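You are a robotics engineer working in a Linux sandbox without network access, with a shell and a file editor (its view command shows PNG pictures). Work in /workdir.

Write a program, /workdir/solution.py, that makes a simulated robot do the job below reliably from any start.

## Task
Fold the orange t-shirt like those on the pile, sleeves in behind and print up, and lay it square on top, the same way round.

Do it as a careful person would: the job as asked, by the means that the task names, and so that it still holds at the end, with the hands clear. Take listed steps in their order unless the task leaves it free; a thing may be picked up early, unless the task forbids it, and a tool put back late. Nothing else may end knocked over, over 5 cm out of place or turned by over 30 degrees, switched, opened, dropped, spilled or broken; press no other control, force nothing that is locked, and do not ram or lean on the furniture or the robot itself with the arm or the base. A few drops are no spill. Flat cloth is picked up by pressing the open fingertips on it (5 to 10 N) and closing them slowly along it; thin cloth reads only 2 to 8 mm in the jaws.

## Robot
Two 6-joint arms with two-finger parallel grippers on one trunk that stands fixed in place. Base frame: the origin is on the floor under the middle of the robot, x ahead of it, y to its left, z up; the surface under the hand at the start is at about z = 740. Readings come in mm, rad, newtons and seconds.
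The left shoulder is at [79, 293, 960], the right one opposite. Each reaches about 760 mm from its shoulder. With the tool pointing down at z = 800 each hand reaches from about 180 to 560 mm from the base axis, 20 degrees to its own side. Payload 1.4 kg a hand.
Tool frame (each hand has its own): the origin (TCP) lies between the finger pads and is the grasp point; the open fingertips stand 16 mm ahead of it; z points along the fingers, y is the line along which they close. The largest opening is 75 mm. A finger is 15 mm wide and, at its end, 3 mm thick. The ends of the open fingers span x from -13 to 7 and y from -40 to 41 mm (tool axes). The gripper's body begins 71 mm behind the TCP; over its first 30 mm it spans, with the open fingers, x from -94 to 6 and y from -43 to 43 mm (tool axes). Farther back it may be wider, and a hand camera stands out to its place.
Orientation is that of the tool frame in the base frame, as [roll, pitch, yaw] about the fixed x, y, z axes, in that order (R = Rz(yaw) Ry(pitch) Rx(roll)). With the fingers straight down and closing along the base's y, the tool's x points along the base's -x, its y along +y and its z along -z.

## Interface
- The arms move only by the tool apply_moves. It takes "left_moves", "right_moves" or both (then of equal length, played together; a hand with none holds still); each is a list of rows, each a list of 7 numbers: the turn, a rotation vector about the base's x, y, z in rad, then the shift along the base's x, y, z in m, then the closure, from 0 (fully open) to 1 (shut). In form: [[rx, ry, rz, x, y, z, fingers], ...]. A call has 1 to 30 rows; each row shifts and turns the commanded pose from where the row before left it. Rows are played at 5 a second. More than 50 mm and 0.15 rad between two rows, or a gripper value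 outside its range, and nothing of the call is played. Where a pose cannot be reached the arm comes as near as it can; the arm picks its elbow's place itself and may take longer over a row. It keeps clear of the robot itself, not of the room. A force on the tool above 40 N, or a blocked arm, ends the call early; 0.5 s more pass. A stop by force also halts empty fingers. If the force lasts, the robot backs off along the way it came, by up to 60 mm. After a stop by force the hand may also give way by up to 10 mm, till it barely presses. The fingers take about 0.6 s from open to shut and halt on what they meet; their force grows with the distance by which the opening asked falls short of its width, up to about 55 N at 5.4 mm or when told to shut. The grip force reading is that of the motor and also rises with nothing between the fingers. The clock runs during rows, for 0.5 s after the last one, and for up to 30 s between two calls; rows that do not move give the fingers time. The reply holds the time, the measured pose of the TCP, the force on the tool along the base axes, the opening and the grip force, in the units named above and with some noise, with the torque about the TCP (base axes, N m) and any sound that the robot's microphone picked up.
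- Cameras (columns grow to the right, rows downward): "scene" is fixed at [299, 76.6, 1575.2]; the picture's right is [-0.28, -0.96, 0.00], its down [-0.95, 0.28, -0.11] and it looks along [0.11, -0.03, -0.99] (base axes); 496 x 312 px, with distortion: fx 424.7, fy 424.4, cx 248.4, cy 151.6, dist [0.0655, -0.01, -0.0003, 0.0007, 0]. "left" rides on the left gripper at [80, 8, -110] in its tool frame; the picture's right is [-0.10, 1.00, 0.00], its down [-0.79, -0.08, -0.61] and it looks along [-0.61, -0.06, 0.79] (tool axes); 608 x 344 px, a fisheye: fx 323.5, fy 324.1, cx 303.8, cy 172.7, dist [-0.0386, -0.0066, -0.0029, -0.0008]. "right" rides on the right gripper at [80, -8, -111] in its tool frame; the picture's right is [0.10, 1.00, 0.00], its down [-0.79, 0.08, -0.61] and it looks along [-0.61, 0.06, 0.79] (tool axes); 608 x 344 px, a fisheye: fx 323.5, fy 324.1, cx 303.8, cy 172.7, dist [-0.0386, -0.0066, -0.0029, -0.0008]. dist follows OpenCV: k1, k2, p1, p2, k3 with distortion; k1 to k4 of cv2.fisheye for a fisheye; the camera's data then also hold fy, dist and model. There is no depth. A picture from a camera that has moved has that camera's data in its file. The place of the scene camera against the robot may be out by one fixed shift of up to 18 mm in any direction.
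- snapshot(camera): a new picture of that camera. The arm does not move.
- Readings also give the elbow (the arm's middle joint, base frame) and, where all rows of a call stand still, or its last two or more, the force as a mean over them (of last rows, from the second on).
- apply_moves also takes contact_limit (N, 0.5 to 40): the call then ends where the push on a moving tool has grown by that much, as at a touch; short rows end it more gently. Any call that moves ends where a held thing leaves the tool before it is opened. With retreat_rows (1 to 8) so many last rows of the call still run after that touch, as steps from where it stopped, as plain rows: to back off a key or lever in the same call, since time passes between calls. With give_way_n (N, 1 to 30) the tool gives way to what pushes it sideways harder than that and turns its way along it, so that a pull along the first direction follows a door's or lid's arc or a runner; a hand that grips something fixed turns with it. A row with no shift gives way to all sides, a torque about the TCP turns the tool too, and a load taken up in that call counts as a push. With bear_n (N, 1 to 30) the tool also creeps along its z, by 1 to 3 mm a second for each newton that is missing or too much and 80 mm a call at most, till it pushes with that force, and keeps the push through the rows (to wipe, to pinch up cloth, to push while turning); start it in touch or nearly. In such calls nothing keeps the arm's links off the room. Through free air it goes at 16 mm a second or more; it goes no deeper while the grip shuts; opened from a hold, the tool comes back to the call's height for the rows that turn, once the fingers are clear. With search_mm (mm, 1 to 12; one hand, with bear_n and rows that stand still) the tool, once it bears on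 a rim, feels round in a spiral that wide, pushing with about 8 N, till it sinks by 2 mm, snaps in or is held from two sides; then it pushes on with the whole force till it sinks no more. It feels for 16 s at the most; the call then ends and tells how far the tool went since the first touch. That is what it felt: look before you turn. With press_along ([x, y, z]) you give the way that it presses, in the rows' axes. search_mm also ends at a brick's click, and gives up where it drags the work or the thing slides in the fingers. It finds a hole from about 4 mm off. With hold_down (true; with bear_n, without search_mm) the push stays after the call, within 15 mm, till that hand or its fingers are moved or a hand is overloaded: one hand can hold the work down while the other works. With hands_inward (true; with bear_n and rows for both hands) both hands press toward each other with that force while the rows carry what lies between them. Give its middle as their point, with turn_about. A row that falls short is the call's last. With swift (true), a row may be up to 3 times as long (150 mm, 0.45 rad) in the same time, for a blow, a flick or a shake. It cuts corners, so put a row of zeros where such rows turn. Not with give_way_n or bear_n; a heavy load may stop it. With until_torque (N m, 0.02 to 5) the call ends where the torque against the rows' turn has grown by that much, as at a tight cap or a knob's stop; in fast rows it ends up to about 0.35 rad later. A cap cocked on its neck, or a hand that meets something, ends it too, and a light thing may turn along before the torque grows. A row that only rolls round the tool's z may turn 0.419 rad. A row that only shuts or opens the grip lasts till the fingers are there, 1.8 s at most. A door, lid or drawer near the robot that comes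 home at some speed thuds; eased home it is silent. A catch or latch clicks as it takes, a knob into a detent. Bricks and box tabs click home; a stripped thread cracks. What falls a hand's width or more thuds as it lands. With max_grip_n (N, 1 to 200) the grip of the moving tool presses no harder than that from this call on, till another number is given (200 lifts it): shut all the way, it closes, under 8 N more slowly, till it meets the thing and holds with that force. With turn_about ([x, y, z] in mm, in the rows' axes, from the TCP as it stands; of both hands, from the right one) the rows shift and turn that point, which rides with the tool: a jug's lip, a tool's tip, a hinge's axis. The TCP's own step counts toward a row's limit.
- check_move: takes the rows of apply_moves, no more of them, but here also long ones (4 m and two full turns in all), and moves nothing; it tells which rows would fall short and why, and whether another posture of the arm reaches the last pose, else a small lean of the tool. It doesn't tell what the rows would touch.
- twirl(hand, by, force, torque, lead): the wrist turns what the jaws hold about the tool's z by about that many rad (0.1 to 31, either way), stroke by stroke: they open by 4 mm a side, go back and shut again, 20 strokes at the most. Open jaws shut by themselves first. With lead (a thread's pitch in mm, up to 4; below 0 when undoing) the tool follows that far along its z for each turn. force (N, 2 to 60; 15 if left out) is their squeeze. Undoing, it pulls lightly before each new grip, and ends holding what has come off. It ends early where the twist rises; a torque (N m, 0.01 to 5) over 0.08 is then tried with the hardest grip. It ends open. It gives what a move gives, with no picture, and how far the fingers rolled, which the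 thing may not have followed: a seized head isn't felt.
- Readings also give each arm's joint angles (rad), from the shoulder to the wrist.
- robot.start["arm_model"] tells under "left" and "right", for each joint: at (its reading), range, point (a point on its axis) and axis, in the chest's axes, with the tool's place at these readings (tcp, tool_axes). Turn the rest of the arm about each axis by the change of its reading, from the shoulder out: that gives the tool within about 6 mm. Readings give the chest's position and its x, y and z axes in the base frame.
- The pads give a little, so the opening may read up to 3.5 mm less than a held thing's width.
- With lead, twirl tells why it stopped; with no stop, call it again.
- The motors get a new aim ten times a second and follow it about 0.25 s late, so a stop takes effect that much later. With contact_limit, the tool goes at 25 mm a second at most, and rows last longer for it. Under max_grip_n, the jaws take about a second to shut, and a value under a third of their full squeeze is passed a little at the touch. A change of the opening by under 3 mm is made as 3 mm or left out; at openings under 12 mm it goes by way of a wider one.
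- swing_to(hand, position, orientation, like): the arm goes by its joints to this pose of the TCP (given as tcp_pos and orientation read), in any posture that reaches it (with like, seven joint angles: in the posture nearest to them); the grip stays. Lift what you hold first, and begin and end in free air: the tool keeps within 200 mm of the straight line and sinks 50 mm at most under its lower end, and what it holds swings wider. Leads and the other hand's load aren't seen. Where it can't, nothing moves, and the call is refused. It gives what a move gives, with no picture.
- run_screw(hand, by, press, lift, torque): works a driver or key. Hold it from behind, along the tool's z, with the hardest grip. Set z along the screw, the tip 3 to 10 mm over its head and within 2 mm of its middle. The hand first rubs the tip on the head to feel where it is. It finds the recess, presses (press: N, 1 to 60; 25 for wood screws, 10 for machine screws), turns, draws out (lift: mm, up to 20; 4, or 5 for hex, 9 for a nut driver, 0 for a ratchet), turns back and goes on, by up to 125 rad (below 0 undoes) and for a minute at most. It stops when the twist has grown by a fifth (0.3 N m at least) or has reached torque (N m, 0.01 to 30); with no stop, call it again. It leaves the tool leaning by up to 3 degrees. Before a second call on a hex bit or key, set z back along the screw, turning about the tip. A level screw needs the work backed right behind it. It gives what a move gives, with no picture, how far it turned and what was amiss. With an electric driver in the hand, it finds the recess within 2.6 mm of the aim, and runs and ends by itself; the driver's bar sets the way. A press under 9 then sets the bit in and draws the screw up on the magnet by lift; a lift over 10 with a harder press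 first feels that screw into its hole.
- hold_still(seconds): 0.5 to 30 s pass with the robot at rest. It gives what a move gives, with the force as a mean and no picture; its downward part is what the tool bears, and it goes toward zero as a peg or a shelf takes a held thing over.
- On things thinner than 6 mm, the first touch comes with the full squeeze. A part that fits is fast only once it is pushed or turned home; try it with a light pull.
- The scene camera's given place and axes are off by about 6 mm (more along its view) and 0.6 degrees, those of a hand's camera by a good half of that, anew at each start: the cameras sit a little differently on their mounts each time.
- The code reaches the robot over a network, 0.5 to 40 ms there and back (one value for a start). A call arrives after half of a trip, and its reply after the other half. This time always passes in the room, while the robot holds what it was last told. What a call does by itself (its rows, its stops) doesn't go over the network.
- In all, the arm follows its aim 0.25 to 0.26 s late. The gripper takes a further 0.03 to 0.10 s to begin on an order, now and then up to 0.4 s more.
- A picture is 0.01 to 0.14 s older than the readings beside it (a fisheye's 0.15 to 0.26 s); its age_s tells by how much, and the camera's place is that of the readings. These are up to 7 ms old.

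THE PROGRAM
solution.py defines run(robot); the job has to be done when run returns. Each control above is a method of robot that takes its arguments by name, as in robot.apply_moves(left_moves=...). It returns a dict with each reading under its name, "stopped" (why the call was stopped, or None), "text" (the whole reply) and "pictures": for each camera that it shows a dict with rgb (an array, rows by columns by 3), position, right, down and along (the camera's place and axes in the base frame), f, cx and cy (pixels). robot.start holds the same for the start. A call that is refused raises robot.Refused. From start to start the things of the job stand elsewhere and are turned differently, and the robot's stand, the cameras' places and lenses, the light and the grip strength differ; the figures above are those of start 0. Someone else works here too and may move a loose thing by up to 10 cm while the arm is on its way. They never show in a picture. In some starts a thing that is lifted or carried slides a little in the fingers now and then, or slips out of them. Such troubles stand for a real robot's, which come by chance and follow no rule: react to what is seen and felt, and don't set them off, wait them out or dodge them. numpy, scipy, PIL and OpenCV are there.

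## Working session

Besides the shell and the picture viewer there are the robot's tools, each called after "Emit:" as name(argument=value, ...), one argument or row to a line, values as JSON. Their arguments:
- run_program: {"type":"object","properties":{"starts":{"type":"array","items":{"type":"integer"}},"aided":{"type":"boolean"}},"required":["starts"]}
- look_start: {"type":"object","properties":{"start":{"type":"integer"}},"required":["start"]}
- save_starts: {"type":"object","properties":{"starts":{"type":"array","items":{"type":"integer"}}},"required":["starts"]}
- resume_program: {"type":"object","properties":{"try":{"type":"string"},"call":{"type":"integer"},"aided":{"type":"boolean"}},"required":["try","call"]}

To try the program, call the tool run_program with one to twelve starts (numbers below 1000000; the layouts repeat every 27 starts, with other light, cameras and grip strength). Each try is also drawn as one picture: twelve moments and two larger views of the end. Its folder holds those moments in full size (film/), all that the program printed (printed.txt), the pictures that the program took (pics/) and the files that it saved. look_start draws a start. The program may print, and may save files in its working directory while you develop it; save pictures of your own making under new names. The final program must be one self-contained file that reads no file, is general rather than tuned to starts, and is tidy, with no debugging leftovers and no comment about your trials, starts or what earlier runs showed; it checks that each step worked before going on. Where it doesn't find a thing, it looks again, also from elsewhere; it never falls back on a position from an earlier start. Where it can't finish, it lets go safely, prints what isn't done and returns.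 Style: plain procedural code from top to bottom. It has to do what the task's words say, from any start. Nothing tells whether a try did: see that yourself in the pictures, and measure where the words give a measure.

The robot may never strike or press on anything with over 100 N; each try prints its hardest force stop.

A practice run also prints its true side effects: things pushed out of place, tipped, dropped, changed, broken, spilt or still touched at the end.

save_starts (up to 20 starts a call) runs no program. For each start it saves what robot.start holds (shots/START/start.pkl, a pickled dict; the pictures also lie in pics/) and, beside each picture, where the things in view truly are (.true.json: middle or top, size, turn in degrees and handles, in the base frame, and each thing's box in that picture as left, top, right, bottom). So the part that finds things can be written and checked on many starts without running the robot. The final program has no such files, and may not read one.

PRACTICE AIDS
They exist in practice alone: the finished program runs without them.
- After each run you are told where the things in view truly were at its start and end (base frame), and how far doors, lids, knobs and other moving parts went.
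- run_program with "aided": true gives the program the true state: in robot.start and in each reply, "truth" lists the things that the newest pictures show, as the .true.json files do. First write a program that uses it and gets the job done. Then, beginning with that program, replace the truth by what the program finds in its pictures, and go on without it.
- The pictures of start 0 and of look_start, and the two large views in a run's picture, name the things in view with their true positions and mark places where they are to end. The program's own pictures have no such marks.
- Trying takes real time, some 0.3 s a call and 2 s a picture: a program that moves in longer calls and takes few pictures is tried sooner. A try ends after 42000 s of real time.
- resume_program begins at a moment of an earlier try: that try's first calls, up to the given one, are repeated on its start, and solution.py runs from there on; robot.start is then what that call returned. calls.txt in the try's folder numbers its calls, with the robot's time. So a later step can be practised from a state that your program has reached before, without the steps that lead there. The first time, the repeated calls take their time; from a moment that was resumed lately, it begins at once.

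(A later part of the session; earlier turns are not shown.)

```bash
cd /workdir/dev; cat grasp.py
```

```text
# ---------------------------------------------------------------- handling cloth

def pressing(force):
    return dict(bear_n=force, press_along=[0, 0, -1])


def touch_down(hands, force):
    """Lower the fingertips till they bear on what lies under them."""
    for _ in range(3):
        heights = {hand: pose(hand)[0][2] for hand in hands}
        go(dict.fromkeys(hands, (None, None, None)), rows=5, **pressing(force))
        if all(heights[hand] - pose(hand)[0][2] < 3 for hand in hands):
            return


def holds(hand):
    return state['opening'][hand] < 1 and state['reading'][hand + '_opening'] > .8


def sighted(hand, point, edges, levels):
    """A point moved onto the cloth's edges, given by their outward bearings, as the hand's camera now sees them."""
    view = look(hand)
    for gate in 35, 15:
        for edge in edges:
            log('   offset', hand, edge_offset([view], point, edge, levels, gate=gate))  #DEV
            point = point + heading(edge) * (edge_offset([view], point, edge, levels, gate=gate) or 0)
    return point


def scoop(grasps, levels, inset, scene, opening=45.):
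    """Take cloth by an edge or a corner, given as hand: (point, the edges' outward bearings, tool axes).

    The inner finger pins the cloth while the outer one slides in from the bare table and stands the edge up.
    Gives the points on the edge as they were last seen, and where the fingertips closed."""
    points = {hand: point for hand, (point, _, _) in grasps.items()}
    hands, outward, tools = list(grasps), {}, {}
    for hand, (point, edges, axes) in grasps.items():
        outward[hand] = heading(bearing(axes[:, 1])) * np.sign(axes[:, 1] @ heading(np.mean(edges)))
        along_edge = np.cross(UP, outward[hand])
        along_edge *= np.sign(along_edge @ (point - arm_base(hand)))
        for tip in (point - outward[hand] * inset, point + outward[hand] * (opening / 2 - inset) + UP * 20):
            axes = reaching(hand, tip, axes, bearing(along_edge))[1]
        tools[hand] = axes

    def above(height):
        return {hand: (points[hand] + outward[hand] * (opening / 2 - inset) + UP * height, tools[hand], opening)
                for hand in hands}

    thickness = (levels[1] - levels[0]) / 2
    go({hand: (*reaching(hand, tip, axes), opening) for hand, (tip, axes, _) in above(85 + thickness).items()}, step=44)
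    for repeat in range(3):
        go(above(50 + thickness))
        go(above(34 + thickness))
        if not repeat:
            check_unmoved(scene)
        points.update({hand: sighted(hand, points[hand], grasps[hand][1], levels) for hand in hands})
        go(above(12))
        touch_down(hands, 6)
        go({hand: (pose(hand)[0] - outward[hand] * (opening / 2 - 1), None, 0) for hand in hands}, rows=5, **pressing(6))
        for hand in hands: log('   held', hand, round((points[hand] - pose(hand)[0]) @ outward[hand]), state['reading'][hand + '_opening'])  #DEV
        hands = [hand for hand in hands if not holds(hand)]
        if not hands:
            tips = {hand: pose(hand)[0] for hand in grasps}
            go({hand: (tip + UP * 26, None, 0) for hand, tip in tips.items()})
            return points, tips
        go({hand: (pose(hand)[0] + UP * 40, None, 20) for hand in hands})
        inset += 4
    raise Trouble('the cloth could not be picked up')


def creep(goals):
    """Push fingertips along the table to their goals, in steps too short for friction to jam them."""
    starts, ordered = {hand: pose(hand)[0] for hand in goals}, dict.fromkeys(goals, 0)
    for _ in range(11):
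        steps = {}
        for hand, goal in goals.items():
            tip, forward = pose(hand)[0], heading(bearing(goal - starts[hand]))
            gone, ahead = (tip - starts[hand]) @ forward, (goal - tip) * [1, 1, 0]
            lag = 0 if state['reading']['stopped'] else ordered[hand] - gone
            if lag > 11 or ahead @ forward > 5:
                step = (4 - lag) * forward if lag > 11 else ahead * min(1, 14 / np.linalg.norm(ahead))
                ordered[hand] = gone + lag + step @ forward
                steps[hand] = tip + step, None, None
            log('   creep', hand, round(gone), round(lag), state['reading'][hand + '_ft_force'])  #DEV
        if not steps:
            return
        go(steps, step=5, rows=3, **pressing(2))


def lying(hand, corner, away):
    """Tool axes, one finger under the other, that point low into the packet at a corner and reach all the way in."""
    toward, tips = away - TOE * SIDE[hand], [corner + 15 * UP + depth * heading(away) for depth in (0, DEPTH + CLOSE)]
    options = [within_roll(hand, tips[0], tool(toward - 90 * SIDE[hand], LEAN + more, toward))
               for more in sorted(range(-5, 12), key=abs)]
    return next((axes for axes in options if all(in_reach(hand, tip, axes) for tip in tips)), options[0])


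def clasp(grasps, away, scene, opening):
    """Take all layers of the packet at both near corners, given as hand: (corner, its edges' bearings, tool axes).

    The tools lie low, and their lower fingers slide in along the table like spatulas.
    Gives the corners as they were last seen, and where the fingertips closed."""
    corners = {hand: corner for hand, (corner, _, _) in grasps.items()}
    lower = {hand: -opening / 2 * axes[:, 1] * np.sign(axes[2, 1]) for hand, (_, _, axes) in grasps.items()}
    closing = {hand: lower[hand] * [1, 1, SINK] + CLOSE * heading(away) for hand in grasps}

    def lower_finger_at(hand, depth, inset, height):
        return corners[hand] + depth * heading(away) - inset * heading(grasps[hand][1][1]) + UP * height - lower[hand]

    def above(height):
        return {hand: (lower_finger_at(hand, -18, ASIDE, height), axes, opening) for hand, (_, _, axes) in grasps.items()}

    for height in 100, 64, 48:
        go(above(height), step=44)
    check_unmoved(scene)
    corners.update({hand: sighted(hand, corner, edges, PACKET) for hand, (corner, edges, _) in grasps.items()})
    go(above(16), step=12)
    touch_down(SIDE, TOUCH)
    shot(*SIDE)  #DEV
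    creep({hand: lower_finger_at(hand, DEPTH, INSIDE, 0) for hand in SIDE})
    thin = list(SIDE)
    for repeat in range(3):
        if repeat:
            go({hand: (pose(hand)[0] - lower[hand] - 10 * heading(away) + UP * 8, None, opening) for hand in thin}, rows=6)
            touch_down(thin, 3)
        shot(*SIDE)  #DEV
        go({hand: (pose(hand)[0] + closing[hand], None, 0) for hand in thin}, rows=7, **pressing(2))
        if any(state['reading'][hand + '_opening'] > 14 for hand in thin):
            go({hand: (None, None, 0) for hand in thin}, rows=4)
        shot(*SIDE)  #DEV
        for hand in SIDE: log('   held', hand, within(np.r_[corners[hand][:2], away], pose(hand)[0]).round(), state['reading'][hand + '_opening'])  #DEV
        thin = [hand for hand in thin if state['reading'][hand + '_opening'] < ALL_LAYERS]
        if not thin:
            break
    if not all(map(holds, SIDE)):
        raise Trouble('the cloth could not be picked up')
    return corners, {hand: pose(hand)[0] for hand in SIDE}


def arc(start, end, top, count=12):
    """Points from start to end that climb to the height top and come down gently, so that cloth lies out flat."""
    shares = np.linspace(0, 1, count + 1)[1:]
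    span = np.linalg.norm((end - start)[:2])
    points = start + shares[:, None] * (end - start)
    points[:, 2] = np.minimum(top, np.minimum(start[2] + span * shares, end[2] + .6 * span * (1 - shares)))
    return points


def carry(ways, toward=None, opening=0, rows=1):
    """Take each hand through its list of (tip, axes), leaned as its reach demands; shut fingers must keep their hold."""
    move({hand: [(*reaching(hand, tip, axes, toward), opening) for tip, axes in way] for hand, way in ways.items()},
         step=44, rows=rows)
    if not opening and not all(map(holds, ways)):
        raise Trouble('the cloth slipped out of the fingers')


def lay_down(ways, onward, sweep, toward=None):
    """Carry cloth to the end of its way and open the fingers as they slide on, which strokes the held edge flat."""
    for part in (slice(-2), slice(-2, None)):
        carry({hand: way[part] for hand, way in ways.items()}, toward)
    if len(ways) > 1: shot(*ways); log(truth()); log('TOP',truth('folded orange t-shirt'))  #DEV
    for steps in ([14 * onward, sweep * onward], [(sweep - 5) * onward + 75 * UP]):
        carry({hand: [(way[-1][0] + step, way[-1][1]) for step in steps] for hand, way in ways.items()}, toward, 28, 2)


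def put_back(starts, onward):
    """After a slip, lay what the hands still hold back to where they took it, given as hand: (tip, axes)."""
    ways = {hand: [(point, axes) for point in arc(pose(hand)[0], tip, tip[2] + 90)]
            for hand, (tip, axes) in starts.items() if holds(hand)}
    if ways:
        lay_down(ways, onward, 20)


def slide(hand, start, end, spin):
    """Press the open fingertips on something flat at one point and slide it to another, turning it on the way."""
    first, last = (point - arm_base(hand) for point in (start, end))
    farther = np.linalg.norm(last) - np.linalg.norm(first)
    roll = (bearing(last) - bearing(first) - spin) * np.clip(.5 + farther / 200, .1, .9)    # least where the arm is long
    yaw = bearing(first) + np.clip(roll, -103, 103)

    def bearing_down(point, share):
        facing = yaw + share * spin
        return reaching(hand, point, tool(facing), facing if heading(facing) @ (point - arm_base(hand)) > 0 else None)

    for height in 70, 6:
        go({hand: (*bearing_down(start + UP * height, 0), 75)}, step=44)
    go({hand: (None, None, None)}, rows=6, **pressing(4))
    shift, lag = (end - start) * [1, 1, 0], np.zeros(3)
    start = pose(hand)[0]
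    for shares in np.array_split(np.linspace(0, 1, 10)[1:], [4, 8]):
        level = start * [1, 1, 0] + UP * pose(hand)[0][2]
        way = [(*bearing_down(level + share * shift, share), None) for share in shares]
        move({hand: way}, step=15, **pressing(4))
        lag += (way[-1][0] - pose(hand)[0]) * [1, 1, 0]
    go({hand: (pose(hand)[0] - lag + UP * 12, None, None)}, rows=2)
    tip, axes = pose(hand)
    move({hand: [(*reaching(hand, tip + UP * 50, axes), None),
                 (*reaching(hand, tip + UP * 110 - 50 * heading(bearing(last)), axes), None)]})


def shove(hand, frames, side):
    """Push the pile by one of its sides through a list of frames, with both open fingertips low on its bottom shirt.

    Goes as far as the wrist can follow, and gives the frame reached."""
    travel = np.linalg.norm(np.diff(frames[:, :2], axis=0), axis=1).sum()
    bend = np.radians(frames[-1, 2] - frames[0, 2]) / max(travel, 150)
    along = LENGTH / 2 - 5 - side * np.clip(9000 * bend, -25, 25)
    ways = []
    for face, tilt in (180, 6), (0, 40):
        way = []
        for frame in frames:
            toward = frame[2] - 90 * side
            tip, axes = place(frame, along, side * (WIDTH / 2 + 7), TABLE + 10), tool(toward + face, tilt, toward)
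            if not np.allclose(within_roll(hand, tip, axes), axes):
                break
            way.append(reaching(hand, tip, axes))
        ways.append(way)
    way = max(ways, key=len)
    if len(way) < 2:
        raise Trouble('the side of the pile is out of reach')
    first, last = (side * heading(frame[2] + 90) for frame in (frames[0], frames[len(way) - 1]))
    for height in 120, 30, 5:
        go({hand: (*reaching(hand, way[0][0] + 32 * first + UP * height, way[0][1]), 75)}, step=44)
    touch_down([hand], 3)
    goal = level = pose(hand)[0][2] + 5
    for part in [[0], *np.array_split(np.arange(1, len(way)), 1 + len(way) // 4), [-1]]:
        move({hand: [(np.r_[way[k][0][:2], level], way[k][1], 75) for k in part]}, step=15)
        tip = pose(hand)[0]
        if (tip - way[part[-1]][0]) @ first > 12:       # held back by the table: go higher
            level = goal = max(goal, tip[2] + 5)
        else:                                           # rise by half only, lest the fingers ride up the pile
            level = min(goal, (goal + tip[2]) / 2)
    shot('left', hand)  #DEV
    for height in 6, 120:
        go({hand: (*reaching(hand, way[-1][0] + 28 * last + UP * height, way[-1][1]), 75)})
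    return frames[len(way) - 1]
```

```bash
cd /workdir/dev; sed -n 1,330p main.py
```

```text
# ---------------------------------------------------------------- finding the shirt and the pile

DEPTH, LEAN, ASIDE, INSIDE, CLOSE, HELD, DROP, ALL_LAYERS, RISE, TOUCH, BIAS, JAWS, SINK, TOE = 32, 56, 20, 27, 26, 172, 28, 4.9, .3, 6, 14, 50, .55, 28


def survey():
    """Find the open shirt and, from its outline in several views, the errors of the arms and cameras."""
    state['error'] = {name: np.zeros(len(spread)) for name, spread in SPREAD.items()}
    views = [look(hand) for hand in SIDE]
    park()
    views.append(look('scene'))
    shirt = match_outline(views, SHIRT, np.array([260., 0, 0]), FLAT, reach=400, spin=180)
    shirt = fit_outline(views[-1:], SHIRT, shirt, FLAT, ['scene'], (30, 15, 8))[0]
    log('coarse', shirt)  #DEV
    for along, across, z, yaw in (60, 210, 900, 15), (230, 180, 890, -80), (300, 280, 815, 0), (50, 190, 815, 75):
        goals = {}
        for hand, side in SIDE.items():
            tip = place(shirt, along, side * across, z)
            tip[0] = max(tip[0], 290)
            goals[hand] = (*reaching(hand, tip, tool(free_yaw(hand, tip, shirt[2] + side * yaw, 100))), 75)
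        go(goals, step=44)
        rest()
        views += [look(hand) for hand in SIDE]
    state['shirt'], share = fit_outline(views, SHIRT, shirt, FLAT, list(SPREAD), (60, 30, 15, 8))
    log('survey', state['shirt'], share, state['error'])  #DEV
    park()
    if share < .8:
        raise Trouble('the views of the shirt do not agree')


def find_pile():
    """Find the pile's top shirt; its frame has the origin in the middle of the fold edge."""
    stations = [place(state['pile'], 100, 0, PILE_TOP)] if 'pile' in state else []
    stations += [np.array([x, y * side, PILE_TOP]) for x, y in ((400, 430), (300, 380), (300, 560), (540, 450))
                 for side in (-1, 1)]
    extra, yaw = (20, state['pile'][2]) if state.get('laid') else (0, None)
    for station in stations:
        hand = HAND[np.sign(station[1])]
        pile, fits = find_print(look_at(hand, station, 0), station + UP * extra, 240, yaw), []
        while pile is not None and len(fits) < 3:
            middle = place(pile, 100, 0, PILE_TOP + extra)
            view = look_at(hand, middle, pile[2])
            pile = find_print(view, middle, yaw=yaw)
            if pile is not None:
                pile, share = fit_outline([view], FOLDED, pile, PILE + [0, extra])
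                log('pile', pile, share)  #DEV
                fits.append((share, pile))
                if share > .9 or extra:
                    break
        park([hand])
        share, pile = max(fits, key=lambda fit: fit[0], default=(0, None))
        if share > .5 - extra / 60:
            state['pile'] = pile
            return
    raise Trouble('the pile was not found')


# ---------------------------------------------------------------- folding

def sticking_out(view, shirt, side):
    """The (along, across) of the edge points on one side of the shirt that lie well beyond its fold line."""
    points = seen_edges([view], shirt, STRIP)[0] * [1, side]
    limit = np.interp(points[:, 0], [-20, 0, 220, 247, 341, 453, 473], [0, 185, 185, 225, 280, 100, 0])
    return points[(points[:, 1] > SIDE_FOLD + 35) & (points[:, 1] < limit)]


def fold_side(side):
    """Turn one side of the shirt, with its sleeve, in over the back."""
    hand, done = HAND[side], state['folded']
    scene = look('scene')
    outline = np.clip(SHIRT, [0, -WIDTH / 2 if -1 in done else -np.inf], [np.inf, WIDTH / 2 if 1 in done else np.inf])
    shirt = match_outline([scene], outline, state['shirt'], FLAT)
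    shirt = state['shirt'] = fit_outline([scene], SHIRT, shirt, FLAT)[0]
    log('refit', shirt)  #DEV
    along, across = state.get(('flap', side), (324, 248))
    inward = shirt[2] - 90 * side
    grasp = place(shirt, along, side * across), [inward + 180], tool(shirt[2], 5, inward)
    start = scoop({hand: grasp}, FLAT, 20, scene)[1][hand]
    along, across = within(shirt, start)
    end = place(shirt, along, 2 * side * SIDE_FOLD - across, start[2] + 24 + 5 * len(done))
    way = [(tip, tool(shirt[2])) for tip in arc(start + UP * 24, end, start[2] + 65)]
    try:
        lay_down({hand: way}, heading(inward), 45, shirt[2])
    except Trouble as trouble:
        print('While folding a side:', trouble)
        let_go()
    park([hand])
    scene = look('scene')
    plan_picture('step%d' % (len(done) + 1), [scene]); log(truth())  #DEV
    points = sticking_out(scene, shirt, side)
    if len(points) > 10:
        along = np.clip(points[points[:, 1].argmax(), 0], 30, 324)
        state['flap', side] = along, points[np.argsort(abs(points[:, 0] - along))[:6], 1].max()
        raise Trouble('a side of the shirt still sticks out')
    done.append(side)


def find_corner(views, guess, forward, side, levels):
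    """A near corner of cloth that stretches away along the bearing forward, and its two edges' outward bearings."""
    corner, edges = guess, [forward + 180 * side, forward + 90 * side]
    for edge, other in edges, edges[::-1]:
        corner = corner + heading(edge) * (edge_offset(views, corner - 28 * heading(other), edge, levels) or 0)
    return corner, edges


def turning(path, first, last):
    """The points of a path, each with tool axes that turn evenly from first to last."""
    spin = Rotation.from_matrix(last @ first.T).as_rotvec()
    return [(tip, cv2.Rodrigues(spin * (k + 1) / len(path))[0] @ first) for k, tip in enumerate(path)]


def fold_half():
    """Take the hem by both corners, draw the shirt within reach and lay the hem up to the collar."""
    views = look_over(state['shirt'], 220)
    plan_picture('strip', views)  #DEV
    strip, length, width = measure(views, state['shirt'], 440, WIDTH, STRIP)
    state['shirt'] = strip
    keep('sides', frame=strip)  #DEV
    if length < 380:
        raise Trouble('the shirt does not lie flat')
    grasps = {}
    for hand, side in SIDE.items():
        corner, edges = find_corner(views, place(strip, 0, side * width / 2), strip[2], side, STRIP)
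        yaw = free_yaw(hand, corner, strip[2] + 45 * side)
        grasps[hand] = corner, edges, lean(tool(yaw, 6, yaw - 90 * side), 24, yaw + 180)
    corners, tips = scoop(grasps, STRIP, 28, views[-1])

    forward = heading(strip[2])
    hem = within(strip, list(corners.values()))[:, 0].mean()
    (left_along, left_across), (right_along, right_across) = within(strip, [tips['left'], tips['right']])
    pull = max(0, (min(tip[0] for tip in tips.values()) - 235) / forward[0])
    drawn = max(0, pull - 14)       # the cloth stretches out before its far end follows
    reach = 2 * hem + HEM_FOLD - (left_along + right_along) / 2 - drawn
    log('hem', hem, left_along, left_across, right_along, right_across, 'pull', pull)  #DEV
    starts, ways = {}, {}
    for hand, side in SIDE.items():
        start, axes = starts[hand] = tips[hand] - pull * forward + UP * 14, pose(hand)[1]
        end = place(strip, reach, side * (left_across - right_across) / 2, tips[hand][2] + 34)
        yaw = free_yaw(hand, end, strip[2] + 80 * side)
        end += (.9 * (abs(yaw - strip[2]) - 74) + 7 * side) * forward       # skewed fingers stroke the hem farther
        ways[hand] = turning(arc(start, end, tips[hand][2] + 130, 14), axes, tool(yaw, 22, strip[2] - 90 * side))
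    carry({hand: [start] for hand, start in starts.items()})
    state['shirt'] = np.r_[place(strip, hem - pull, 0)[:2], strip[2]]
    try:
        lay_down(ways, forward, 38)
    except Trouble:
        put_back(starts, -forward)
        raise
    park()
    state['shirt'] = np.r_[place(state['shirt'], 215, 0)[:2], strip[2]]


# ---------------------------------------------------------------- laying the shirt on the pile

def find_packet():
    """Measure the folded shirt. Gives its length, its width and the views of it."""
    views = look_over(state['shirt'], LENGTH / 2)
    plan_picture('packet' if abs(wrapped(state['shirt'][2])) < 45 else 'turned' if abs(wrapped(state['shirt'][2])) > 150 else 'halfway', views, corner=place(state['shirt'], 115, 0)[:2] - 200, shape=(400, 400), z=752); log(truth())  #DEV
    packet, length, width = measure(views, state['shirt'], LENGTH, WIDTH, PACKET)
    keep('half' if abs(wrapped(packet[2])) < 45 else 'turned' if abs(wrapped(packet[2])) > 150 else 'halfway', frame=packet, pile=state['pile'], home=state.get('home'), length=length, width=width)  #DEV
    if abs(length - LENGTH) > 2 * TOLERANCE or abs(width - WIDTH) > 2 * TOLERANCE:
        raise Trouble('the folded shirt is not the right size')
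    state['shirt'] = packet
    return length, width, views


def turn_round():
    """Turn the packet till its fold edge is the far one, and slide it away from the pile's side of the table."""
    side = -int(np.sign(state['pile'][1]))
    for _ in range(6):
        length = find_packet()[0]
        packet = state['shirt']
        middle = place(packet, length / 2, 0, PACKET[1])
        spot, spin = np.array([606., 238. * side, PACKET[1]]), wrapped(180 + 9 * side - packet[2])
        log('TURN', (spot - middle).round(), round(spin))  #DEV
        if np.linalg.norm(spot - middle) < 28 and abs(spin) < 12:
            return
        if abs(spin) > 105:     # more than one roll of the wrist: the first half ends near the arm, where it turns freely
            spot[:2], spin = (470, 170 * side), spin / 2
        slide(HAND[side], middle, spot, 1.1 * spin)
        state['shirt'] = np.r_[(spot - length / 2 * heading(packet[2] + spin))[:2], packet[2] + spin]
    raise Trouble('the folded shirt could not be turned round')


def push_pile(goal, tolerance):
    """Push the pile sideways along a gentle curve till its middle and yaw are those of the goal."""
    hand = HAND[np.sign(state['home'][1])]
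    for _ in range(4):
        pile = state['pile']
        (along, across), yaw = within(goal, place(pile, LENGTH / 2, 0)), wrapped(pile[2] - goal[2])
        log('PILE error', round(along), round(across), round(yaw, 1))  #DEV
        if abs(across) < tolerance:
            return
        arc_end = along + across * np.tan(np.radians(yaw) / 2)
        leeway = across ** 2 / 2000
        start, end = np.array([along, across]), np.array([arc_end - np.clip(arc_end, -leeway, leeway), 0])
        third = np.sign(across) * np.linalg.norm(end - start) / 3
        curve = BPoly(np.array([[start], [start - third * heading(yaw + 90)[:2]], [end + [0, third]], [end]]), [0, 1])
        frames = []
        for share in np.linspace(0, 1, 3 + int(abs(third) / 8)):
            yaw = goal[2] + wrapped(bearing(third * curve(share, 1)) + 90)
            frames.append(np.r_[(place(goal, *curve(share)) - LENGTH / 2 * heading(yaw))[:2], yaw])
        try:
            state['pile'] = shove(hand, np.array(frames), np.sign(across))
        except Trouble as trouble:
            print('While pushing the pile:', trouble)
            log('TROUBLE', trouble)  #DEV
            let_go()
        find_pile()
    raise Trouble('the pile does not slide as it should')


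def fetch_pile():
    """Push the pile in along an arc till it lies beside the packet, where both hands reach over it."""
    if 'home' not in state:
        find_pile()
        state['home'] = np.r_[place(state['pile'], LENGTH / 2, 0)[:2], state['pile'][2]]
    home, side, goals = state['home'], np.sign(state['home'][1]), []
    clear = max(-5, 25 + side * place(state['shirt'], LENGTH + 125, -side * (WIDTH / 2 + 63))[1])    # room for a gripper
    for yaw in -side * np.arange(-31, 36, 2):
        y = side * (LENGTH / 2 * abs(heading(yaw)[1]) + WIDTH / 2 * heading(yaw)[0] + clear)
        x = home[0] - (y - home[1]) * np.tan(np.radians(yaw + home[2]) / 2)
        sharpness = np.radians(abs(yaw - home[2])) / max(abs(y - home[1]), 50)
        goals.append((max(2 * (405 - x), x - 405) + 2e4 * sharpness + .5 * side * yaw, x, y, yaw))
    log('fetch', clear, home, np.array(min(goals)))  #DEV
    push_pile(np.array(min(goals)[1:]), 25)


def laying_ways(frame, pinches, level, lead):
    """The hands' ways that lift the packet till it hangs, carry it over a frame and lay it out there, fold edge first.

    The pinches tell where each hand holds it, as (along from the fold edge, across)."""
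    ways, back = {}, -60 * heading(bearing(pose('left')[0] - pose('right')[0]) - 90)
    for hand, (along, across) in pinches.items():
        tip, axes = pose(hand)
        inward = frame[2] - 90 * SIDE[hand]
        upright, hanging = tool(inward, 26, inward), place(frame, lead, across, level + along + 44)
        lifted = np.r_[(tip + back)[:2], hanging[2]]
        ways[hand] = turning(np.linspace(tip, lifted, 13)[1:], axes, upright)
        ways[hand] += [(point, upright) for point in np.linspace(lifted, hanging, 13)[1:]]
        ways[hand] += [(place(frame, at, across, level + height), upright) for at, height in
                       ((lead, along + 16), (along / 2 - 12, along / 2 + 25), (along - 35, DROP + 6),
                        (along - 24, DROP), (along - 12, DROP), (along, DROP))]
    return ways


def lay_on_pile():
    """Lift the packet by both corners of its open end till it hangs, and lay it out on the pile with the print up.

    It is first laid out on the bare table and not let go, where its edges show how it sits in the fingers."""
    length, width, views = find_packet()
    packet, pile = state['shirt'], state['pile']
    away = wrapped(packet[2] + 180)
    grasps = {}
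    for hand, side in SIDE.items():
        corner, edges = find_corner(views, place(packet, length - 12, -side * width / 2), away, side, PACKET)
        grasps[hand] = corner, edges, lying(hand, corner, away)
    corners, tips = clasp(grasps, away, views[-1], JAWS)

    starts = {hand: (tips[hand] + UP * 14, pose(hand)[1]) for hand in SIDE}
    trial = np.r_[(sum(tips.values()) / 2 - (HELD + 78) * heading(away))[:2], away]
    pinches = {hand: (HELD - .7 * ((tips[hand] - corners[hand]) @ heading(away) - 60), within(trial, tips[hand])[1])
               for hand in SIDE}
    log('pinch', trial, {h: np.round(p) for h, p in pinches.items()})  #DEV
    try:
        ways = laying_ways(trial, pinches, TABLE, -42)
        for hand, way in ways.items():
            way.append((way[-1][0] + 25 * heading(away), way[-1][1]))
        for part in slice(4), slice(4, 12), slice(12, 24), slice(24, -3), slice(-3, None):
            carry({hand: way[part] for hand, way in ways.items()})
            if part.stop in (4, 24): rest(); shot(*SIDE)  #DEV
        rest()
        scene = look('scene')
        plan_picture('trial', [scene], corner=place(trial, 130, 0)[:2] - 200, shape=(400, 400), z=752); log('TRIAL', truth()); shot(*SIDE)  #DEV
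        seen, _, _ = measure([scene], np.r_[place(trial, 25, 0)[:2], away], length, width, PACKET)
        for hand in SIDE:
            (tip, axes), nominal = pose(hand), np.array(pinches[hand])
            wrap = BIAS + 20 * axes[:, 2] @ heading(away)       # cloth taken up by the bend round the fingertips
            pinches[hand] = nominal + np.clip(within(seen, tip) + [wrap, 0] - nominal, -30, 30)
            log('wrap', round(wrap))  #DEV
            log('pinch', hand, nominal.round(), pose(hand)[0].round(), within(seen, pose(hand)[0]).round())  #DEV
        keep('trial', frame=seen, pile=pile, home=state['home'], pinches=pinches)  #DEV
        ways = laying_ways(pile, pinches, PILE_TOP, 3)
        for part in slice(12), slice(12, 24):
            carry({hand: way[part] for hand, way in ways.items()})
    except Trouble:
        put_back(starts, -heading(away))
        raise
    rest()
    shot('left', 'right', 'scene'); log(truth()); log('TOP', truth('folded orange t-shirt'))  #DEV
    keep('hang', frame=packet, pile=pile, home=state['home'], ways=ways)  #DEV
    lay_down({hand: way[24:] for hand, way in ways.items()}, heading(pile[2]) + RISE * UP, 45)
    state['laid'] = True
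    park()
    final(pile, 'laid')  #DEV


def return_pile():
    """Push the pile back to where it stood."""
    push_pile(state['home'], 25)
    final(state['pile'])  #DEV


def check_pile():
    """Make sure that the shirt on top shows its print in the middle and keeps to the pile's edges."""
    pile = state['pile']
    middle = place(pile, 100, 0, PILE_TOP + 20)
    view = look_at(HAND[np.sign(pile[1])], middle, pile[2])
    park()
    top = find_print(view, middle, yaw=pile[2])
    log('CHECK print', None if top is None else within(pile, top))  #DEV
    if top is None:
        raise Trouble('its print does not show')
    if abs(within(pile, top)).max() > TOLERANCE:
        raise Trouble('it does not lie square on the pile')


def attempt(name, step):
    """Try a step up to three times; tell whether it worked."""
    for _ in range(3):
        try:
            log('STEP', name)  #DEV
            step()
            return True
        except (Trouble, state['robot'].Refused) as trouble:
            print(f'Trouble in {name}: {trouble}')
            log('TROUBLE', trouble)  #DEV
            let_go()
```

```bash
cd /workdir/dev; sed -n 328,360p main.py; cat devtail.py devhead.py rhead.py; cat t_low.py; cat mk.sh mkr.sh; cat sheet.py cl2.py
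```

```text
            print(f'Trouble in {name}: {trouble}')
            log('TROUBLE', trouble)  #DEV
            let_go()
    return False


def run(robot):
    state.update(robot=robot, reading=robot.start, folded=[], tints={camera: [] for camera in SPREAD},
                 opening={hand: robot.start[hand + '_opening'] for hand in SIDE})
    variants(robot)  #DEV
    steps = [('finding the shirt', survey), ('finding the pile', find_pile),
             ('folding in the right side', lambda: fold_side(-1)), ('folding in the left side', lambda: fold_side(1)),
             ('folding the shirt in half', fold_half), ('turning the shirt round', turn_round),
             ('drawing the pile near', fetch_pile), ('laying the shirt on the pile', lay_on_pile),
             ('putting the pile back', return_pile), ('leaving the shirt square on the pile', check_pile)]
    for number, (name, step) in enumerate(steps):
        if not attempt(name, step):
            undone = [name for name, _ in steps[number:]]
            if step is not return_pile and 'putting the pile back' in undone:
                if 'home' not in state or attempt('putting the pile back', return_pile):
                    undone.remove('putting the pile back')
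            print('Not done:', ', '.join(undone))
            return
    print('The shirt lies folded on the pile.')


def variants(robot):
    global JAWS, LEAN, TOE
    st=layout(robot); LEAN,TOE,JAWS=(49,31,54) if st in (0,4,9,7,11,8) else (56,28,50)
    state.update(n=0, t0=time.time(), shots=[]); log('LAYOUT',st,LEAN)
def watch(pile):
    p=np.array([420,330,930.]); b=bearing(place(pile,130,0)-p)
    go({'left':(p,tool(b+15,33,b),75)},step=44)
def final(pile,name='final'):
    v=look_at('right',place(pile,105,0,800),pile[2]); T=truth(); P=truth('folded orange t-shirt'); log(T)
    c=place(pile,115,0)[:2]; t=top_view(v,c-200,(400,400),1,800); t=cv2.warpAffine(t,cv2.getRotationMatrix2D((200,200),-pile[2],1),(400,400))
    cv2.rectangle(t,(200-95,200-115),(200+94,200+114),(0,255,0),1); cv2.imwrite(name+'.png',t[30:370,40:360][::-1,::-1,::-1])
    seen=pile
    if P:
        tp=np.r_[place(np.r_[P['centre'][:2],P['yaw']+90],-114.5,0)[:2],P['yaw']+90]; log('PILE now in seen frame',within(pile,tp[:2]).round(),round(tp[2]-pile[2],1),P['centre'][2]); pile=tp
    if T: log('RESULT corners',within(pile,np.array(T['corners'])).round().astype(int).tolist(),'own',within(pile,np.array(T['own_corners'])).round().astype(int).tolist(),'neck',within(pile,np.array(T['neck'])).round(),'top',T['top_z'])
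    look_at('right',place(seen,105,0,800),seen[2]-80,330)
import time, pickle, os, sys
import numpy as np
np.set_printoptions(precision=1, suppress=True, linewidth=200)
CENTRES={0:(529,-1),1:(456,-15),2:(508,68),3:(475,-42),4:(440,63),5:(528,-52),6:(473,43),7:(524,19),8:(449,44),9:(486,3),10:(513,11),11:(453,130),12:(496,42),13:(438,-129)}
def log(*a):
    with open('log.txt','a') as f: print(*a,file=f)
def trace(at,part):
    r=state['reading']; state['n']+=1
    nm=[sys._getframe(k).f_code.co_name for k in (2,3,4)]; nm=[x for x in nm if x not in ('go','carry')][0]
    out=f" c{state['n']} {nm} t={r['clock']:.0f}/{time.time()-state['t0']:.0f}"
    for h in part:
        p,R=pose(h); q,Q,w=at[h]
        out+=f" |{h[0]} {np.round(p).astype(int)} e={np.round(p-q).astype(int)} re={np.degrees(Rotation.from_matrix(R@Q.T).magnitude()):.0f} tilt={np.degrees(np.arccos(min(1,-R[2,2]))):.0f} op={r[h+'_opening']}"
    log(out)
    for l in r['text'].split('\n'):
        if 'joints allow' not in l and 'so far' not in l and (':' not in l[:45] or 'reach' in l or 'stop' in l or 'sound' in l): log('   !!',l.replace('out of reach, approached as far as the arm can','OOR')[:200])
def truth(name='orange t-shirt'):
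    t=[x for x in (state.get('truth') or []) if x['name']==name]
    return max(t,key=lambda x:x['centre'][2]) if t else None
def layout(robot):
    T=[x for x in robot.start['truth'] if x['name']=='orange t-shirt'][0]
    return min(CENTRES,key=lambda k:np.hypot(*(np.array(CENTRES[k])-T['centre'][:2])))
def plan_picture(name,views,corner=(130,-380),shape=(640,760),cell=1.,z=743):
    ims=[top_view(v,corner,shape,cell,z)[::-1,::-1] for v in views]
    cv2.imwrite(name+'.png',np.hstack(ims)[...,::-1])
def keep(name,**kw):
    pickle.dump(dict(error=state['error'],opening=state['opening'],n=state['n'],**kw),open(name+'.pkl','wb'))
    log('KEEP',name,'call',state['n'])


def resume(robot, pkl):
    d = pickle.load(open(pkl, 'rb'))
    state.update(robot=robot, reading=robot.start, error=d['error'], opening={h: 75 for h in SIDE}, tints={c: [] for c in SPREAD}, n=d['n'], t0=time.time(), shirt=d['frame'], pile=d['pile'], shots=[])
    return d
def observe(target, p, hand='left', tilt=33):
    p = np.array(p, float); b = bearing(target - p)
    go({hand: (p, tool(b, tilt, b), 75)}, step=44)
def shot(*cams):
    for c in cams:
        v = look(c); state.setdefault('shots', []).append(cv2.resize(v['rgb'][:, 80:524], (310, 240), interpolation=cv2.INTER_AREA) if c == 'left' else cv2.resize(v['rgb'][:, 80:524], (310, 240), interpolation=cv2.INTER_AREA) if c == 'right' else cv2.resize(v['rgb'][10:250, 130:440], (310, 240)))
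    S = state['shots'] + [np.zeros((240, 310, 3), np.uint8)] * (-len(state['shots']) % 6)
    cv2.imwrite('seq.png', np.vstack([np.hstack(S[k:k + 6]) for k in range(0, len(S), 6)])[..., ::-1])
exec(open('devhead.py').read()); exec(open('core.py').read())
state['error']={n:np.zeros(len(s)) for n,s in SPREAD.items()}
for spot in ((606,238),(590,230),(580,220)):
  away=9; fr=np.r_[spot[0],spot[1],away]
  for toe,sl,tilt in ((10,18,30),(20,12,34),(30,6,40),(28,0,55)):
    out=[]
    P={}
    for hand,side in SIDE.items():
        toward=away-toe*side; yaw=toward-90*side
        ax=lean(tool(yaw,sl,yaw),tilt,toward)
        tip=place(fr,-100+46+6,side*65,746)
        a2=reaching(hand,tip,ax)[1]
        a3=reaching(hand,tip+UP*100-30*heading(away),ax)[1]
        ang=lambda a:np.degrees(Rotation.from_matrix(a@ax.T).magnitude())
        box_=np.array([(x,y,z) for x in(-94,6) for y in(-43,43) for z in(-71,-101)],float)
        inner=(side*within(fr,tip+(box_-TIP)@a2.T)[:,1]).min()
        out.append(f"{hand} extra {ang(a2):.0f}/{ang(a3):.0f} roll {wrist_roll(hand,tip,a2):.0f} ytilt {np.degrees(np.arcsin(abs(a2[2,1]))):.0f} xtilt {np.degrees(np.arcsin(a2[2,0])):.0f} inner {inner:.0f}")
    print(spot,toe,sl,tilt,' | '.join(out))
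cd /workdir/dev; cat devhead.py "$@" > ../solution.py; python3 -m py_compile ../solution.py
cd /workdir/dev; sed '/^def run(robot)/,$d' main.py > main_norun.py; sh mk.sh core.py grasp.py main_norun.py devtail.py rhead.py "$@"
import sys,glob,os
from PIL import Image, ImageDraw
# sheet.py run height 'name[:x0,y0,x1,y1];...' starts...
run=sys.argv[1]; H=int(sys.argv[2]); specs=sys.argv[3].split(';'); tiles=[]
for st in sys.argv[4:]:
    D=glob.glob(f'/workdir/runs/{run}_start{st}')+glob.glob(f'/workdir/runs/{run}_start{st}_*'); row=[]
    for sp in specs:
        nm,*b=sp.split(':'); f=f'{D[0]}/{nm}.png'
        if not os.path.exists(f): continue
        i=Image.open(f).convert('RGB')
        if b: i=i.crop([int(x) for x in b[0].split(',')])
        i=i.resize((int(i.width*H/i.height),H),Image.LANCZOS); ImageDraw.Draw(i).text((3,3),f'{st} {nm}',fill=(255,255,0)); row.append(i)
    if row: tiles.append(row)
w=max(sum(i.width for i in r) for r in tiles); per=min(len(tiles),max(1,1800//w)); W=Image.new('RGB',(w*per,H*((len(tiles)+per-1)//per)))
for k,r in enumerate(tiles):
    x=w*(k%per)
    for i in r: W.paste(i,(x,H*(k//per))); x+=i.width
W.save('/workdir/tmp/m.png')
import cv2,numpy as np,sys,re,glob,os,json
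# hand pictures at the clasp: cl2.py run hand starts
run,hand=sys.argv[1:3]; rows=[]
for s in sys.argv[3:]:
    d=f'/workdir/runs/{run}_start{s}'
    F=sorted(glob.glob(d+f'/pics/*_{hand}.png'))
    J=[json.load(open(f[:-3]+'json')) for f in F]
    k=[i for i,j in enumerate(J) if abs(j['right'][2])>.7]
    F=F[k[0]+1:k[0]+5]
    O=[]
    for f in F:
        t=cv2.imread(f)[10:250,180:430]
        t=np.rot90(t,1 if hand=='left' else -1)
        t=np.clip(255*(t/np.percentile(t[...,2],85)*.8)**.7,0,255).astype(np.uint8)
        t=cv2.resize(t,None,fx=1.45,fy=1.45,interpolation=cv2.INTER_CUBIC); cv2.putText(t,os.path.basename(f)[:3],(3,35),0,.5,(0,255,255),1); O.append(t)
    t=cv2.imread(d+'/turned.png')[:400,:400]; t=cv2.resize(t,(O[0].shape[0],)*2,interpolation=cv2.INTER_CUBIC)
    row=np.hstack([t]+O); cv2.putText(row,s,(3,15),0,.6,(0,255,255),2); rows.append(row)
cv2.imwrite('/workdir/tmp/m.png',np.vstack(rows))
```

```bash
cd /workdir/runs; ls | tail -30; grep -v creep 044_start385/log.txt | cut -c1-260 | tail -70
```

```text
040_start335
040_start336
040_start337
041_start351
041_start352
041_start354
041_start355
041_start357
041_start358
041_start359
041_start360
041_start361
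041_start362
041_start363
041_start364
042_start13
043_start13
043_start40
044_start378
044_start379
044_start381
044_start382
044_start384
044_start385
044_start386
044_start387
044_start388
044_start389
044_start390
044_start391
   offset right 13.50168579303642
   offset right -0.7205163539283568
   offset right 0.274506870059565
   offset right -0.038367240592651175
 c171 clasp t=220/1572 |l [476 297 774] e=[-5  0 -3] re=1 tilt=48 op=53.9 |r [512 158 780] e=[2 0 4] re=1 tilt=50 op=55.5
 c172 touch_down t=221/1575 |l [478 298 763] e=[  2   0 -11] re=1 tilt=49 op=53.9 |r [511 158 765] e=[ -1  -1 -16] re=0 tilt=50 op=55.5
 c173 touch_down t=223/1595 |l [481 298 763] e=[3 0 0] re=1 tilt=50 op=53.6 |r [512 159 764] e=[2 2 0] re=1 tilt=51 op=55.5
 c182 clasp t=230/1805 |l [551 314 752] e=[13  4 -2] re=3 tilt=51 op=8.1 |r [568 180 755] e=[-5 12  2] re=2 tilt=51 op=8.4
   held left [ 69. -30.] 8.1
   held right [59. 36.] 8.4
pinch [316.6 187.4  13.8] {'left': array([166.,  67.]), 'right': array([172., -67.])}
 c185 lay_on_pile t=232/1874 |l [519 312 796] e=[-12   0 -22] re=3 tilt=35 op=7.8 |r [543 173 792] e=[ -5  -4 -30] re=3 tilt=45 op=8.4
 c189 lay_on_pile t=236/2030 |l [496 307 958] e=[4 1 8] re=2 tilt=26 op=7.8 |r [511 168 949] e=[ 3 -4 -7] re=2 tilt=53 op=8.4
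 c190 lay_on_pile t=239/2142 |l [265 245 950] e=[5 2 0] re=0 tilt=26 op=7.8 |r [295 111 966] e=[ 3 -1  9] re=1 tilt=26 op=8.4
 c194 lay_on_pile t=243/2279 |l [431 286 770] e=[-7 -1  2] re=1 tilt=25 op=7.8 |r [470 155 778] e=[-7 -2 10] re=1 tilt=39 op=8.4
 c195 lay_on_pile t=244/2362 |l [488 298 769] e=[2 0 1] re=1 tilt=26 op=7.8 |r [525 172 774] e=[1 3 6] re=1 tilt=49 op=8.4
TRIAL {'name': 'orange t-shirt', 'centre': [454.0, 218.0, 756.0], 'corners': [[331.0, 267.0, 754.0], [412.0, 95.0, 759.0], [549.0, 150.0, 754.0], [489.0, 327.0, 754.0]], 'top_z': 797.0, 'own_corners': [[485.0, 305.0, 777.0], [525.0, 174.0, 784.0], [486.0, 263.
MEASURE [328.3 159.   22.3] 219 189
wrap 14
pinch left [166.  67.] [488. 298. 769.] [201.  68.]
wrap 21
pinch right [172. -67.] [526. 172. 773.] [188. -63.]
KEEP trial call 199
 c200 lay_on_pile t=250/2597 |l [ 432  283 1010] e=[  1   2 -11] re=1 tilt=27 op=7.8 |r [ 470  152 1001] e=[  2  -3 -28] re=3 tilt=51 op=8.4
 c201 lay_on_pile t=253/2703 |l [ 269  -89 1030] e=[0 2 8] re=0 tilt=26 op=7.8 |r [ 318 -215 1045] e=[ 6  0 17] re=2 tilt=29 op=8.4
{'name': 'orange t-shirt', 'centre': [296.0, -154.0, 957.0], 'corners': [[252.0, -62.0, 997.0], [315.0, -260.0, 890.0], [344.0, -251.0, 896.0], [277.0, -59.0, 992.0]], 'top_z': 1071.0, 'own_corners': [[270.0, -82.0, 1034.0], [311.0, -207.0, 1059.0], [299.0, -1
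TOP {'name': 'folded orange t-shirt', 'centre': [396.0, -113.0, 771.0], 'size': [189.0, 229.0, 21.0], 'yaw': -72.0, 'tilt': 0, 'foot_top_z': [761.0, 782.0]}
KEEP hang call 205
 c206 lay_down t=257/2829 |l [422 -36 814] e=[-6  0  4] re=1 tilt=26 op=7.8 |r [ 475 -157  817] e=[-2  1  7] re=2 tilt=27 op=8.4
 c207 lay_down t=258/2868 |l [452 -32 811] e=[ 1 -4  1] re=0 tilt=26 op=7.8 |r [ 499 -149  811] e=[-1  0  1] re=0 tilt=26 op=8.4
{'name': 'orange t-shirt', 'centre': [420.0, -111.0, 797.0], 'corners': [[295.0, -60.0, 794.0], [373.0, -233.0, 796.0], [515.0, -176.0, 798.0], [456.0, 0.0, 796.0]], 'top_z': 842.0, 'own_corners': [[454.0, -24.0, 817.0], [502.0, -143.0, 826.0], [449.0, -74.0, 
TOP {'name': 'folded orange t-shirt', 'centre': [396.0, -113.0, 771.0], 'size': [189.0, 229.0, 21.0], 'yaw': -72.0, 'tilt': 0, 'foot_top_z': [761.0, 782.0]}
 c210 lay_down t=259/2920 |l [497 -11 823] e=[ 4  3 -1] re=1 tilt=26 op=27.9 |r [ 543 -137  818] e=[ 0 -2 -5] re=1 tilt=26 op=28.5
 c211 lay_down t=260/2942 |l [489 -10 880] e=[  0   5 -17] re=2 tilt=24 op=27.9 |r [ 537 -136  887] e=[ -1   0 -10] re=1 tilt=27 op=28.5
 c212 park t=265/2949 |l [280 433 941] e=[ 0 -7 11] re=2 tilt=2 op=72.8 |r [ 282 -438  936] e=[2 2 6] re=1 tilt=0 op=75.0
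 c213 look_at t=267/2953 |r [ 250 -173 1007] e=[-3  0  2] re=1 tilt=6 op=75.0
{'name': 'orange t-shirt', 'centre': [423.0, -110.0, 794.0], 'corners': [[295.0, -60.0, 792.0], [372.0, -233.0, 795.0], [541.0, -161.0, 811.0], [487.0, 7.0, 793.0]], 'top_z': 823.0, 'own_corners': [[487.0, -4.0, 792.0], [536.0, -131.0, 771.0], [449.0, -74.0, 7
PILE now in seen frame [2. 8.] -1.1 771.0
RESULT corners [[35, 82], [55, -107], [238, -90], [238, 86]] own [[235, 76], [242, -60], [177, 21], [142, -34]] neck [241.   3.] top 823.0
 c216 look_at t=271/2961 |r [348 -50 959] e=[ 2 -3  1] re=1 tilt=0 op=75.0
STEP putting the pile back
PILE error -76 277 30.0
 c219 shove t=275/2969 |r [354 -25 922] e=[-13 -37  52] re=100 tilt=3 op=75.0
   !! right hand OOR: row 11 (row 11: joint 4 at its end (1 is at the shoulder); short by 4.0 mm and 0.122 rad)
 c220 shove t=278/2973 |r [370  15 784] e=[3 3 4] re=1 tilt=5 op=75.0
 c221 shove t=279/2974 |r [367  13 753] e=[ 0  1 -2] re=0 tilt=6 op=75.0
 c222 touch_down t=281/2977 |r [367  14 741] e=[  0   1 -12] re=0 tilt=6 op=75.0
 c223 touch_down t=282/2979 |r [367  14 739] e=[ 0 -1 -2] re=0 tilt=6 op=75.0
 c224 shove t=284/2981 |r [373   5 739] e=[-5 23 -4] re=3 tilt=3 op=75.0
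 c225 shove t=286/3026 |r [ 421 -108  739] e=[ 5 -5 -5] re=1 tilt=7 op=75.0
 c226 shove t=288/3065 |r [ 436 -173  739] e=[ 0 -3 -3] re=1 tilt=6 op=75.0
 c227 shove t=290/3098 |r [ 448 -248  739] e=[ 0 -9 -2] re=2 tilt=7 op=75.0
 c228 shove t=291/3129 |r [ 452 -312  739] e=[-1 -3 -2] re=1 tilt=6 op=75.0
 c229 shove t=292/3137 |r [ 452 -311  740] e=[-1 -2 -2] re=1 tilt=6 op=75.0
 c232 shove t=293/3145 |r [ 455 -286  754] e=[-3 -5 -2] re=1 tilt=7 op=75.0
 c233 shove t=294/3146 |r [ 459 -282  870] e=[1 0 0] re=1 tilt=6 op=75.0
 c234 look_at t=297/3150 |r [ 280 -401 1002] e=[ 7 -2  9] re=2 tilt=4 op=75.0
 c237 look_at t=299/3155 |r [ 280 -387 1007] e=[-3 -1  0] re=1 tilt=5 op=75.0
pile [ 314.8 -382.1  -15.4] 0.36645962732919257
 c240 park t=301/3159 |r [ 281 -436  934] e=[1 4 4] re=1 tilt=1 op=75.0
PILE error 8 -5 -4.5
 c241 look_at t=303/3161 |r [ 276 -372  996] e=[-2 -1 -8] re=2 tilt=4 op=75.0
{'name': 'orange t-shirt', 'centre': [430.0, -407.0, 793.0], 'corners': [[322.0, -488.0, 790.0], [505.0, -513.0, 809.0], [545.0, -336.0, 788.0], [344.0, -299.0, 792.0]], 'top_z': 821.0, 'own_corners': [[540.0, -347.0, 789.0], [517.0, -482.0, 770.0], [471.0, -3
PILE now in seen frame [-24.   2.] 4.4 771.0
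RESULT corners [[51, -106], [235, -96], [240, 86], [36, 84]] own [[238, 74], [241, -63], [178, 19], [142, -34]] neck [241.  -1.] top 821.0
 c244 look_at t=307/3167 |r [ 422 -328  962] e=[-2 -3  4] re=1 tilt=1 op=75.0
STEP leaving the shirt square on the pile
 c247 look_at t=311/3174 |r [ 280 -367 1004] e=[ 6  3 -2] re=1 tilt=6 op=75.0
 c250 park t=313/3179 |l [280 437 933] e=[ 0 -3  3] re=0 tilt=0 op=72.8 |r [ 276 -438  936] e=[-4  2  6] re=0 tilt=0 op=75.0
CHECK print [12.9 -4.8]
```

```bash
cd /workdir/dev; python3 sheet.py 044 300 'turned:0,0,400,400;trial;laid' 385 390 391 387 384 381; python3 layq.py 044 378 379 381 382 384 385 386 387 388 389 390 391
```

```text
378 0 49 yaw 19 top [7, -1] [7, -1] [7. 1.] -0.9 hang low [-7, 80] z829 | fold 12,15 far 217,218 neck [179, -34] hem [208, 209] sides [-99, -81, 66, 80] top 830
      trial [222. 169.] [[6, -88], [8, 90], [153, 82], [176, -75]] neck [143, -17] pinch ['149.  46.', '153. -56.']
379 1 56 yaw 14 top [1, 2] [2, 2] [2. 4.] -1.4 hang low [-3, -90] z842 | fold 20,23 far 208,220 neck [204, 3] hem [178, 191] sides [-95, -68, 82, 95] top 827
      trial [240. 180.] [[4, 99], [5, -91], [154, 81], [155, -83]] neck [125, -3] pinch ['149.  48.', '144. -53.']
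381 3 56 yaw 27 top [11, -1] [11, -1] [10.  2.] -1.3 hang low [3, -101] z830 | fold 19,25 far 208,215 neck [204, -6] hem [210, 202] sides [-107, -85, 80, 100] top 831
      trial [235. 183.] [[11, 96], [14, -91], [166, -78], [169, 97]] neck [138, -8] pinch ['143.  50.', '140. -58.']
382 4 49 yaw -23 top [5, -3] [5, -3] [ 4. -1.] -1.3 hang low [-15, -106] z850 | fold 22,26 far 219,221 neck [202, 7] hem [201, 206] sides [-103, -77, 86, 92] top 824
      trial [221. 180.] [[-4, 93], [3, -97], [152, 78], [161, -79]] neck [145, 6] pinch ['151.  60.', '146. -48.']
384 6 56 yaw -30 top [-3, -2] [-3, -2] [-3. -1.] -0.4 hang low [-16, -105] z843 | fold -7,0 far 188,201 neck [191, -14] hem [165, 180] sides [-102, -78, 71, 76] top 829
      trial [226. 179.] [[-15, 92], [-7, -87], [137, -77], [143, 85]] neck [112, -4] pinch ['142.  48.', '130. -71.']
385 7 49 yaw 19 top [2, 6] [2, 6] [2. 8.] -1.1 hang low [-9, -107] z890 | fold 38,54 far 237,241 neck [242, 7] hem [238, 243] sides [-100, -87, 89, 89] top 823
      trial [219. 189.] [[43, 99], [53, -91], [201, -92], [212, 94]] neck [178, 6] pinch ['201.  68.', '188. -63.']
386 8 49 yaw -29 top [3, -7] [3, -7] [ 2. -4.] -1.3 hang low [-3, -109] z843 | fold 6,20 far 204,214 neck [193, 4] hem [199, 191] sides [-104, -70, 84, 92] top 825
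      trial [218. 181.] [[-6, -98], [-5, 91], [140, -86], [159, 87]] neck [148, -6] pinch ['142.  54.', '132. -58.']
387 9 49 yaw -7 top [9, -2] [9, -2] [8. 1.] -1.4 hang low [3, -100] z828 | fold 9,16 far 215,220 neck [199, 9] hem [201, 205] sides [-90, -87, 93, 101] top 820
      trial [177. 200.] [[-1, 93], [0, -98], [146, 101], [162, -103]] neck [130, 1] pinch ['137.  71.', '140. -54.']
388 10 56 yaw 24 top [9, 1] [10, 0] [10.  2.] -0.9 hang low [110, -7] z807 | fold 0,76 far 173,241 neck [219, -41] hem [96, 188] sides [-136, -96, 53, 58] top 831
      trial [234. 193.] [[-1, -58], [113, -134], [142, 75], [248, 0]] neck [174, -48] pinch ['222. -12.', '123. -91.']
389 11 49 yaw 39 top [2, 6] [3, 7] [2. 9.] -0.8 hang low [-45, 47] z822 | fold -13,17 far 210,218 neck [109, -75] hem [193, 201] sides [-105, -82, 39, 47] top 840
      trial [193. 160.] [[-6, 77], [1, -83], [133, -82], [168, 62]] neck [91, -69] pinch ['169.  63.', '127. -74.']
390 12 56 yaw 39 top [0, 6] [0, 6] [-1.  7.] -0.2 hang low [-25, -106] z850 | fold 2,4 far 201,205 neck [208, -8] hem [188, 188] sides [-104, -92, 80, 84] top 819
      trial [226. 178.] [[-2, 95], [1, -93], [156, 88], [158, -83]] neck [132, -5] pinch ['147.  53.', '144. -62.']
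391 13 56 yaw -13 top [17, -1] [17, -1] [17.  3.] -1.6 hang low [-6, -86] z856 | fold 20,30 far 216,216 neck [222, 12] hem [205, 196] sides [-84, -70, 93, 99] top 826
      trial [226. 188.] [[9, 91], [16, -87], [165, -92], [175, 88]] neck [164, 0] pinch ['159.  60.', '141. -58.']
```

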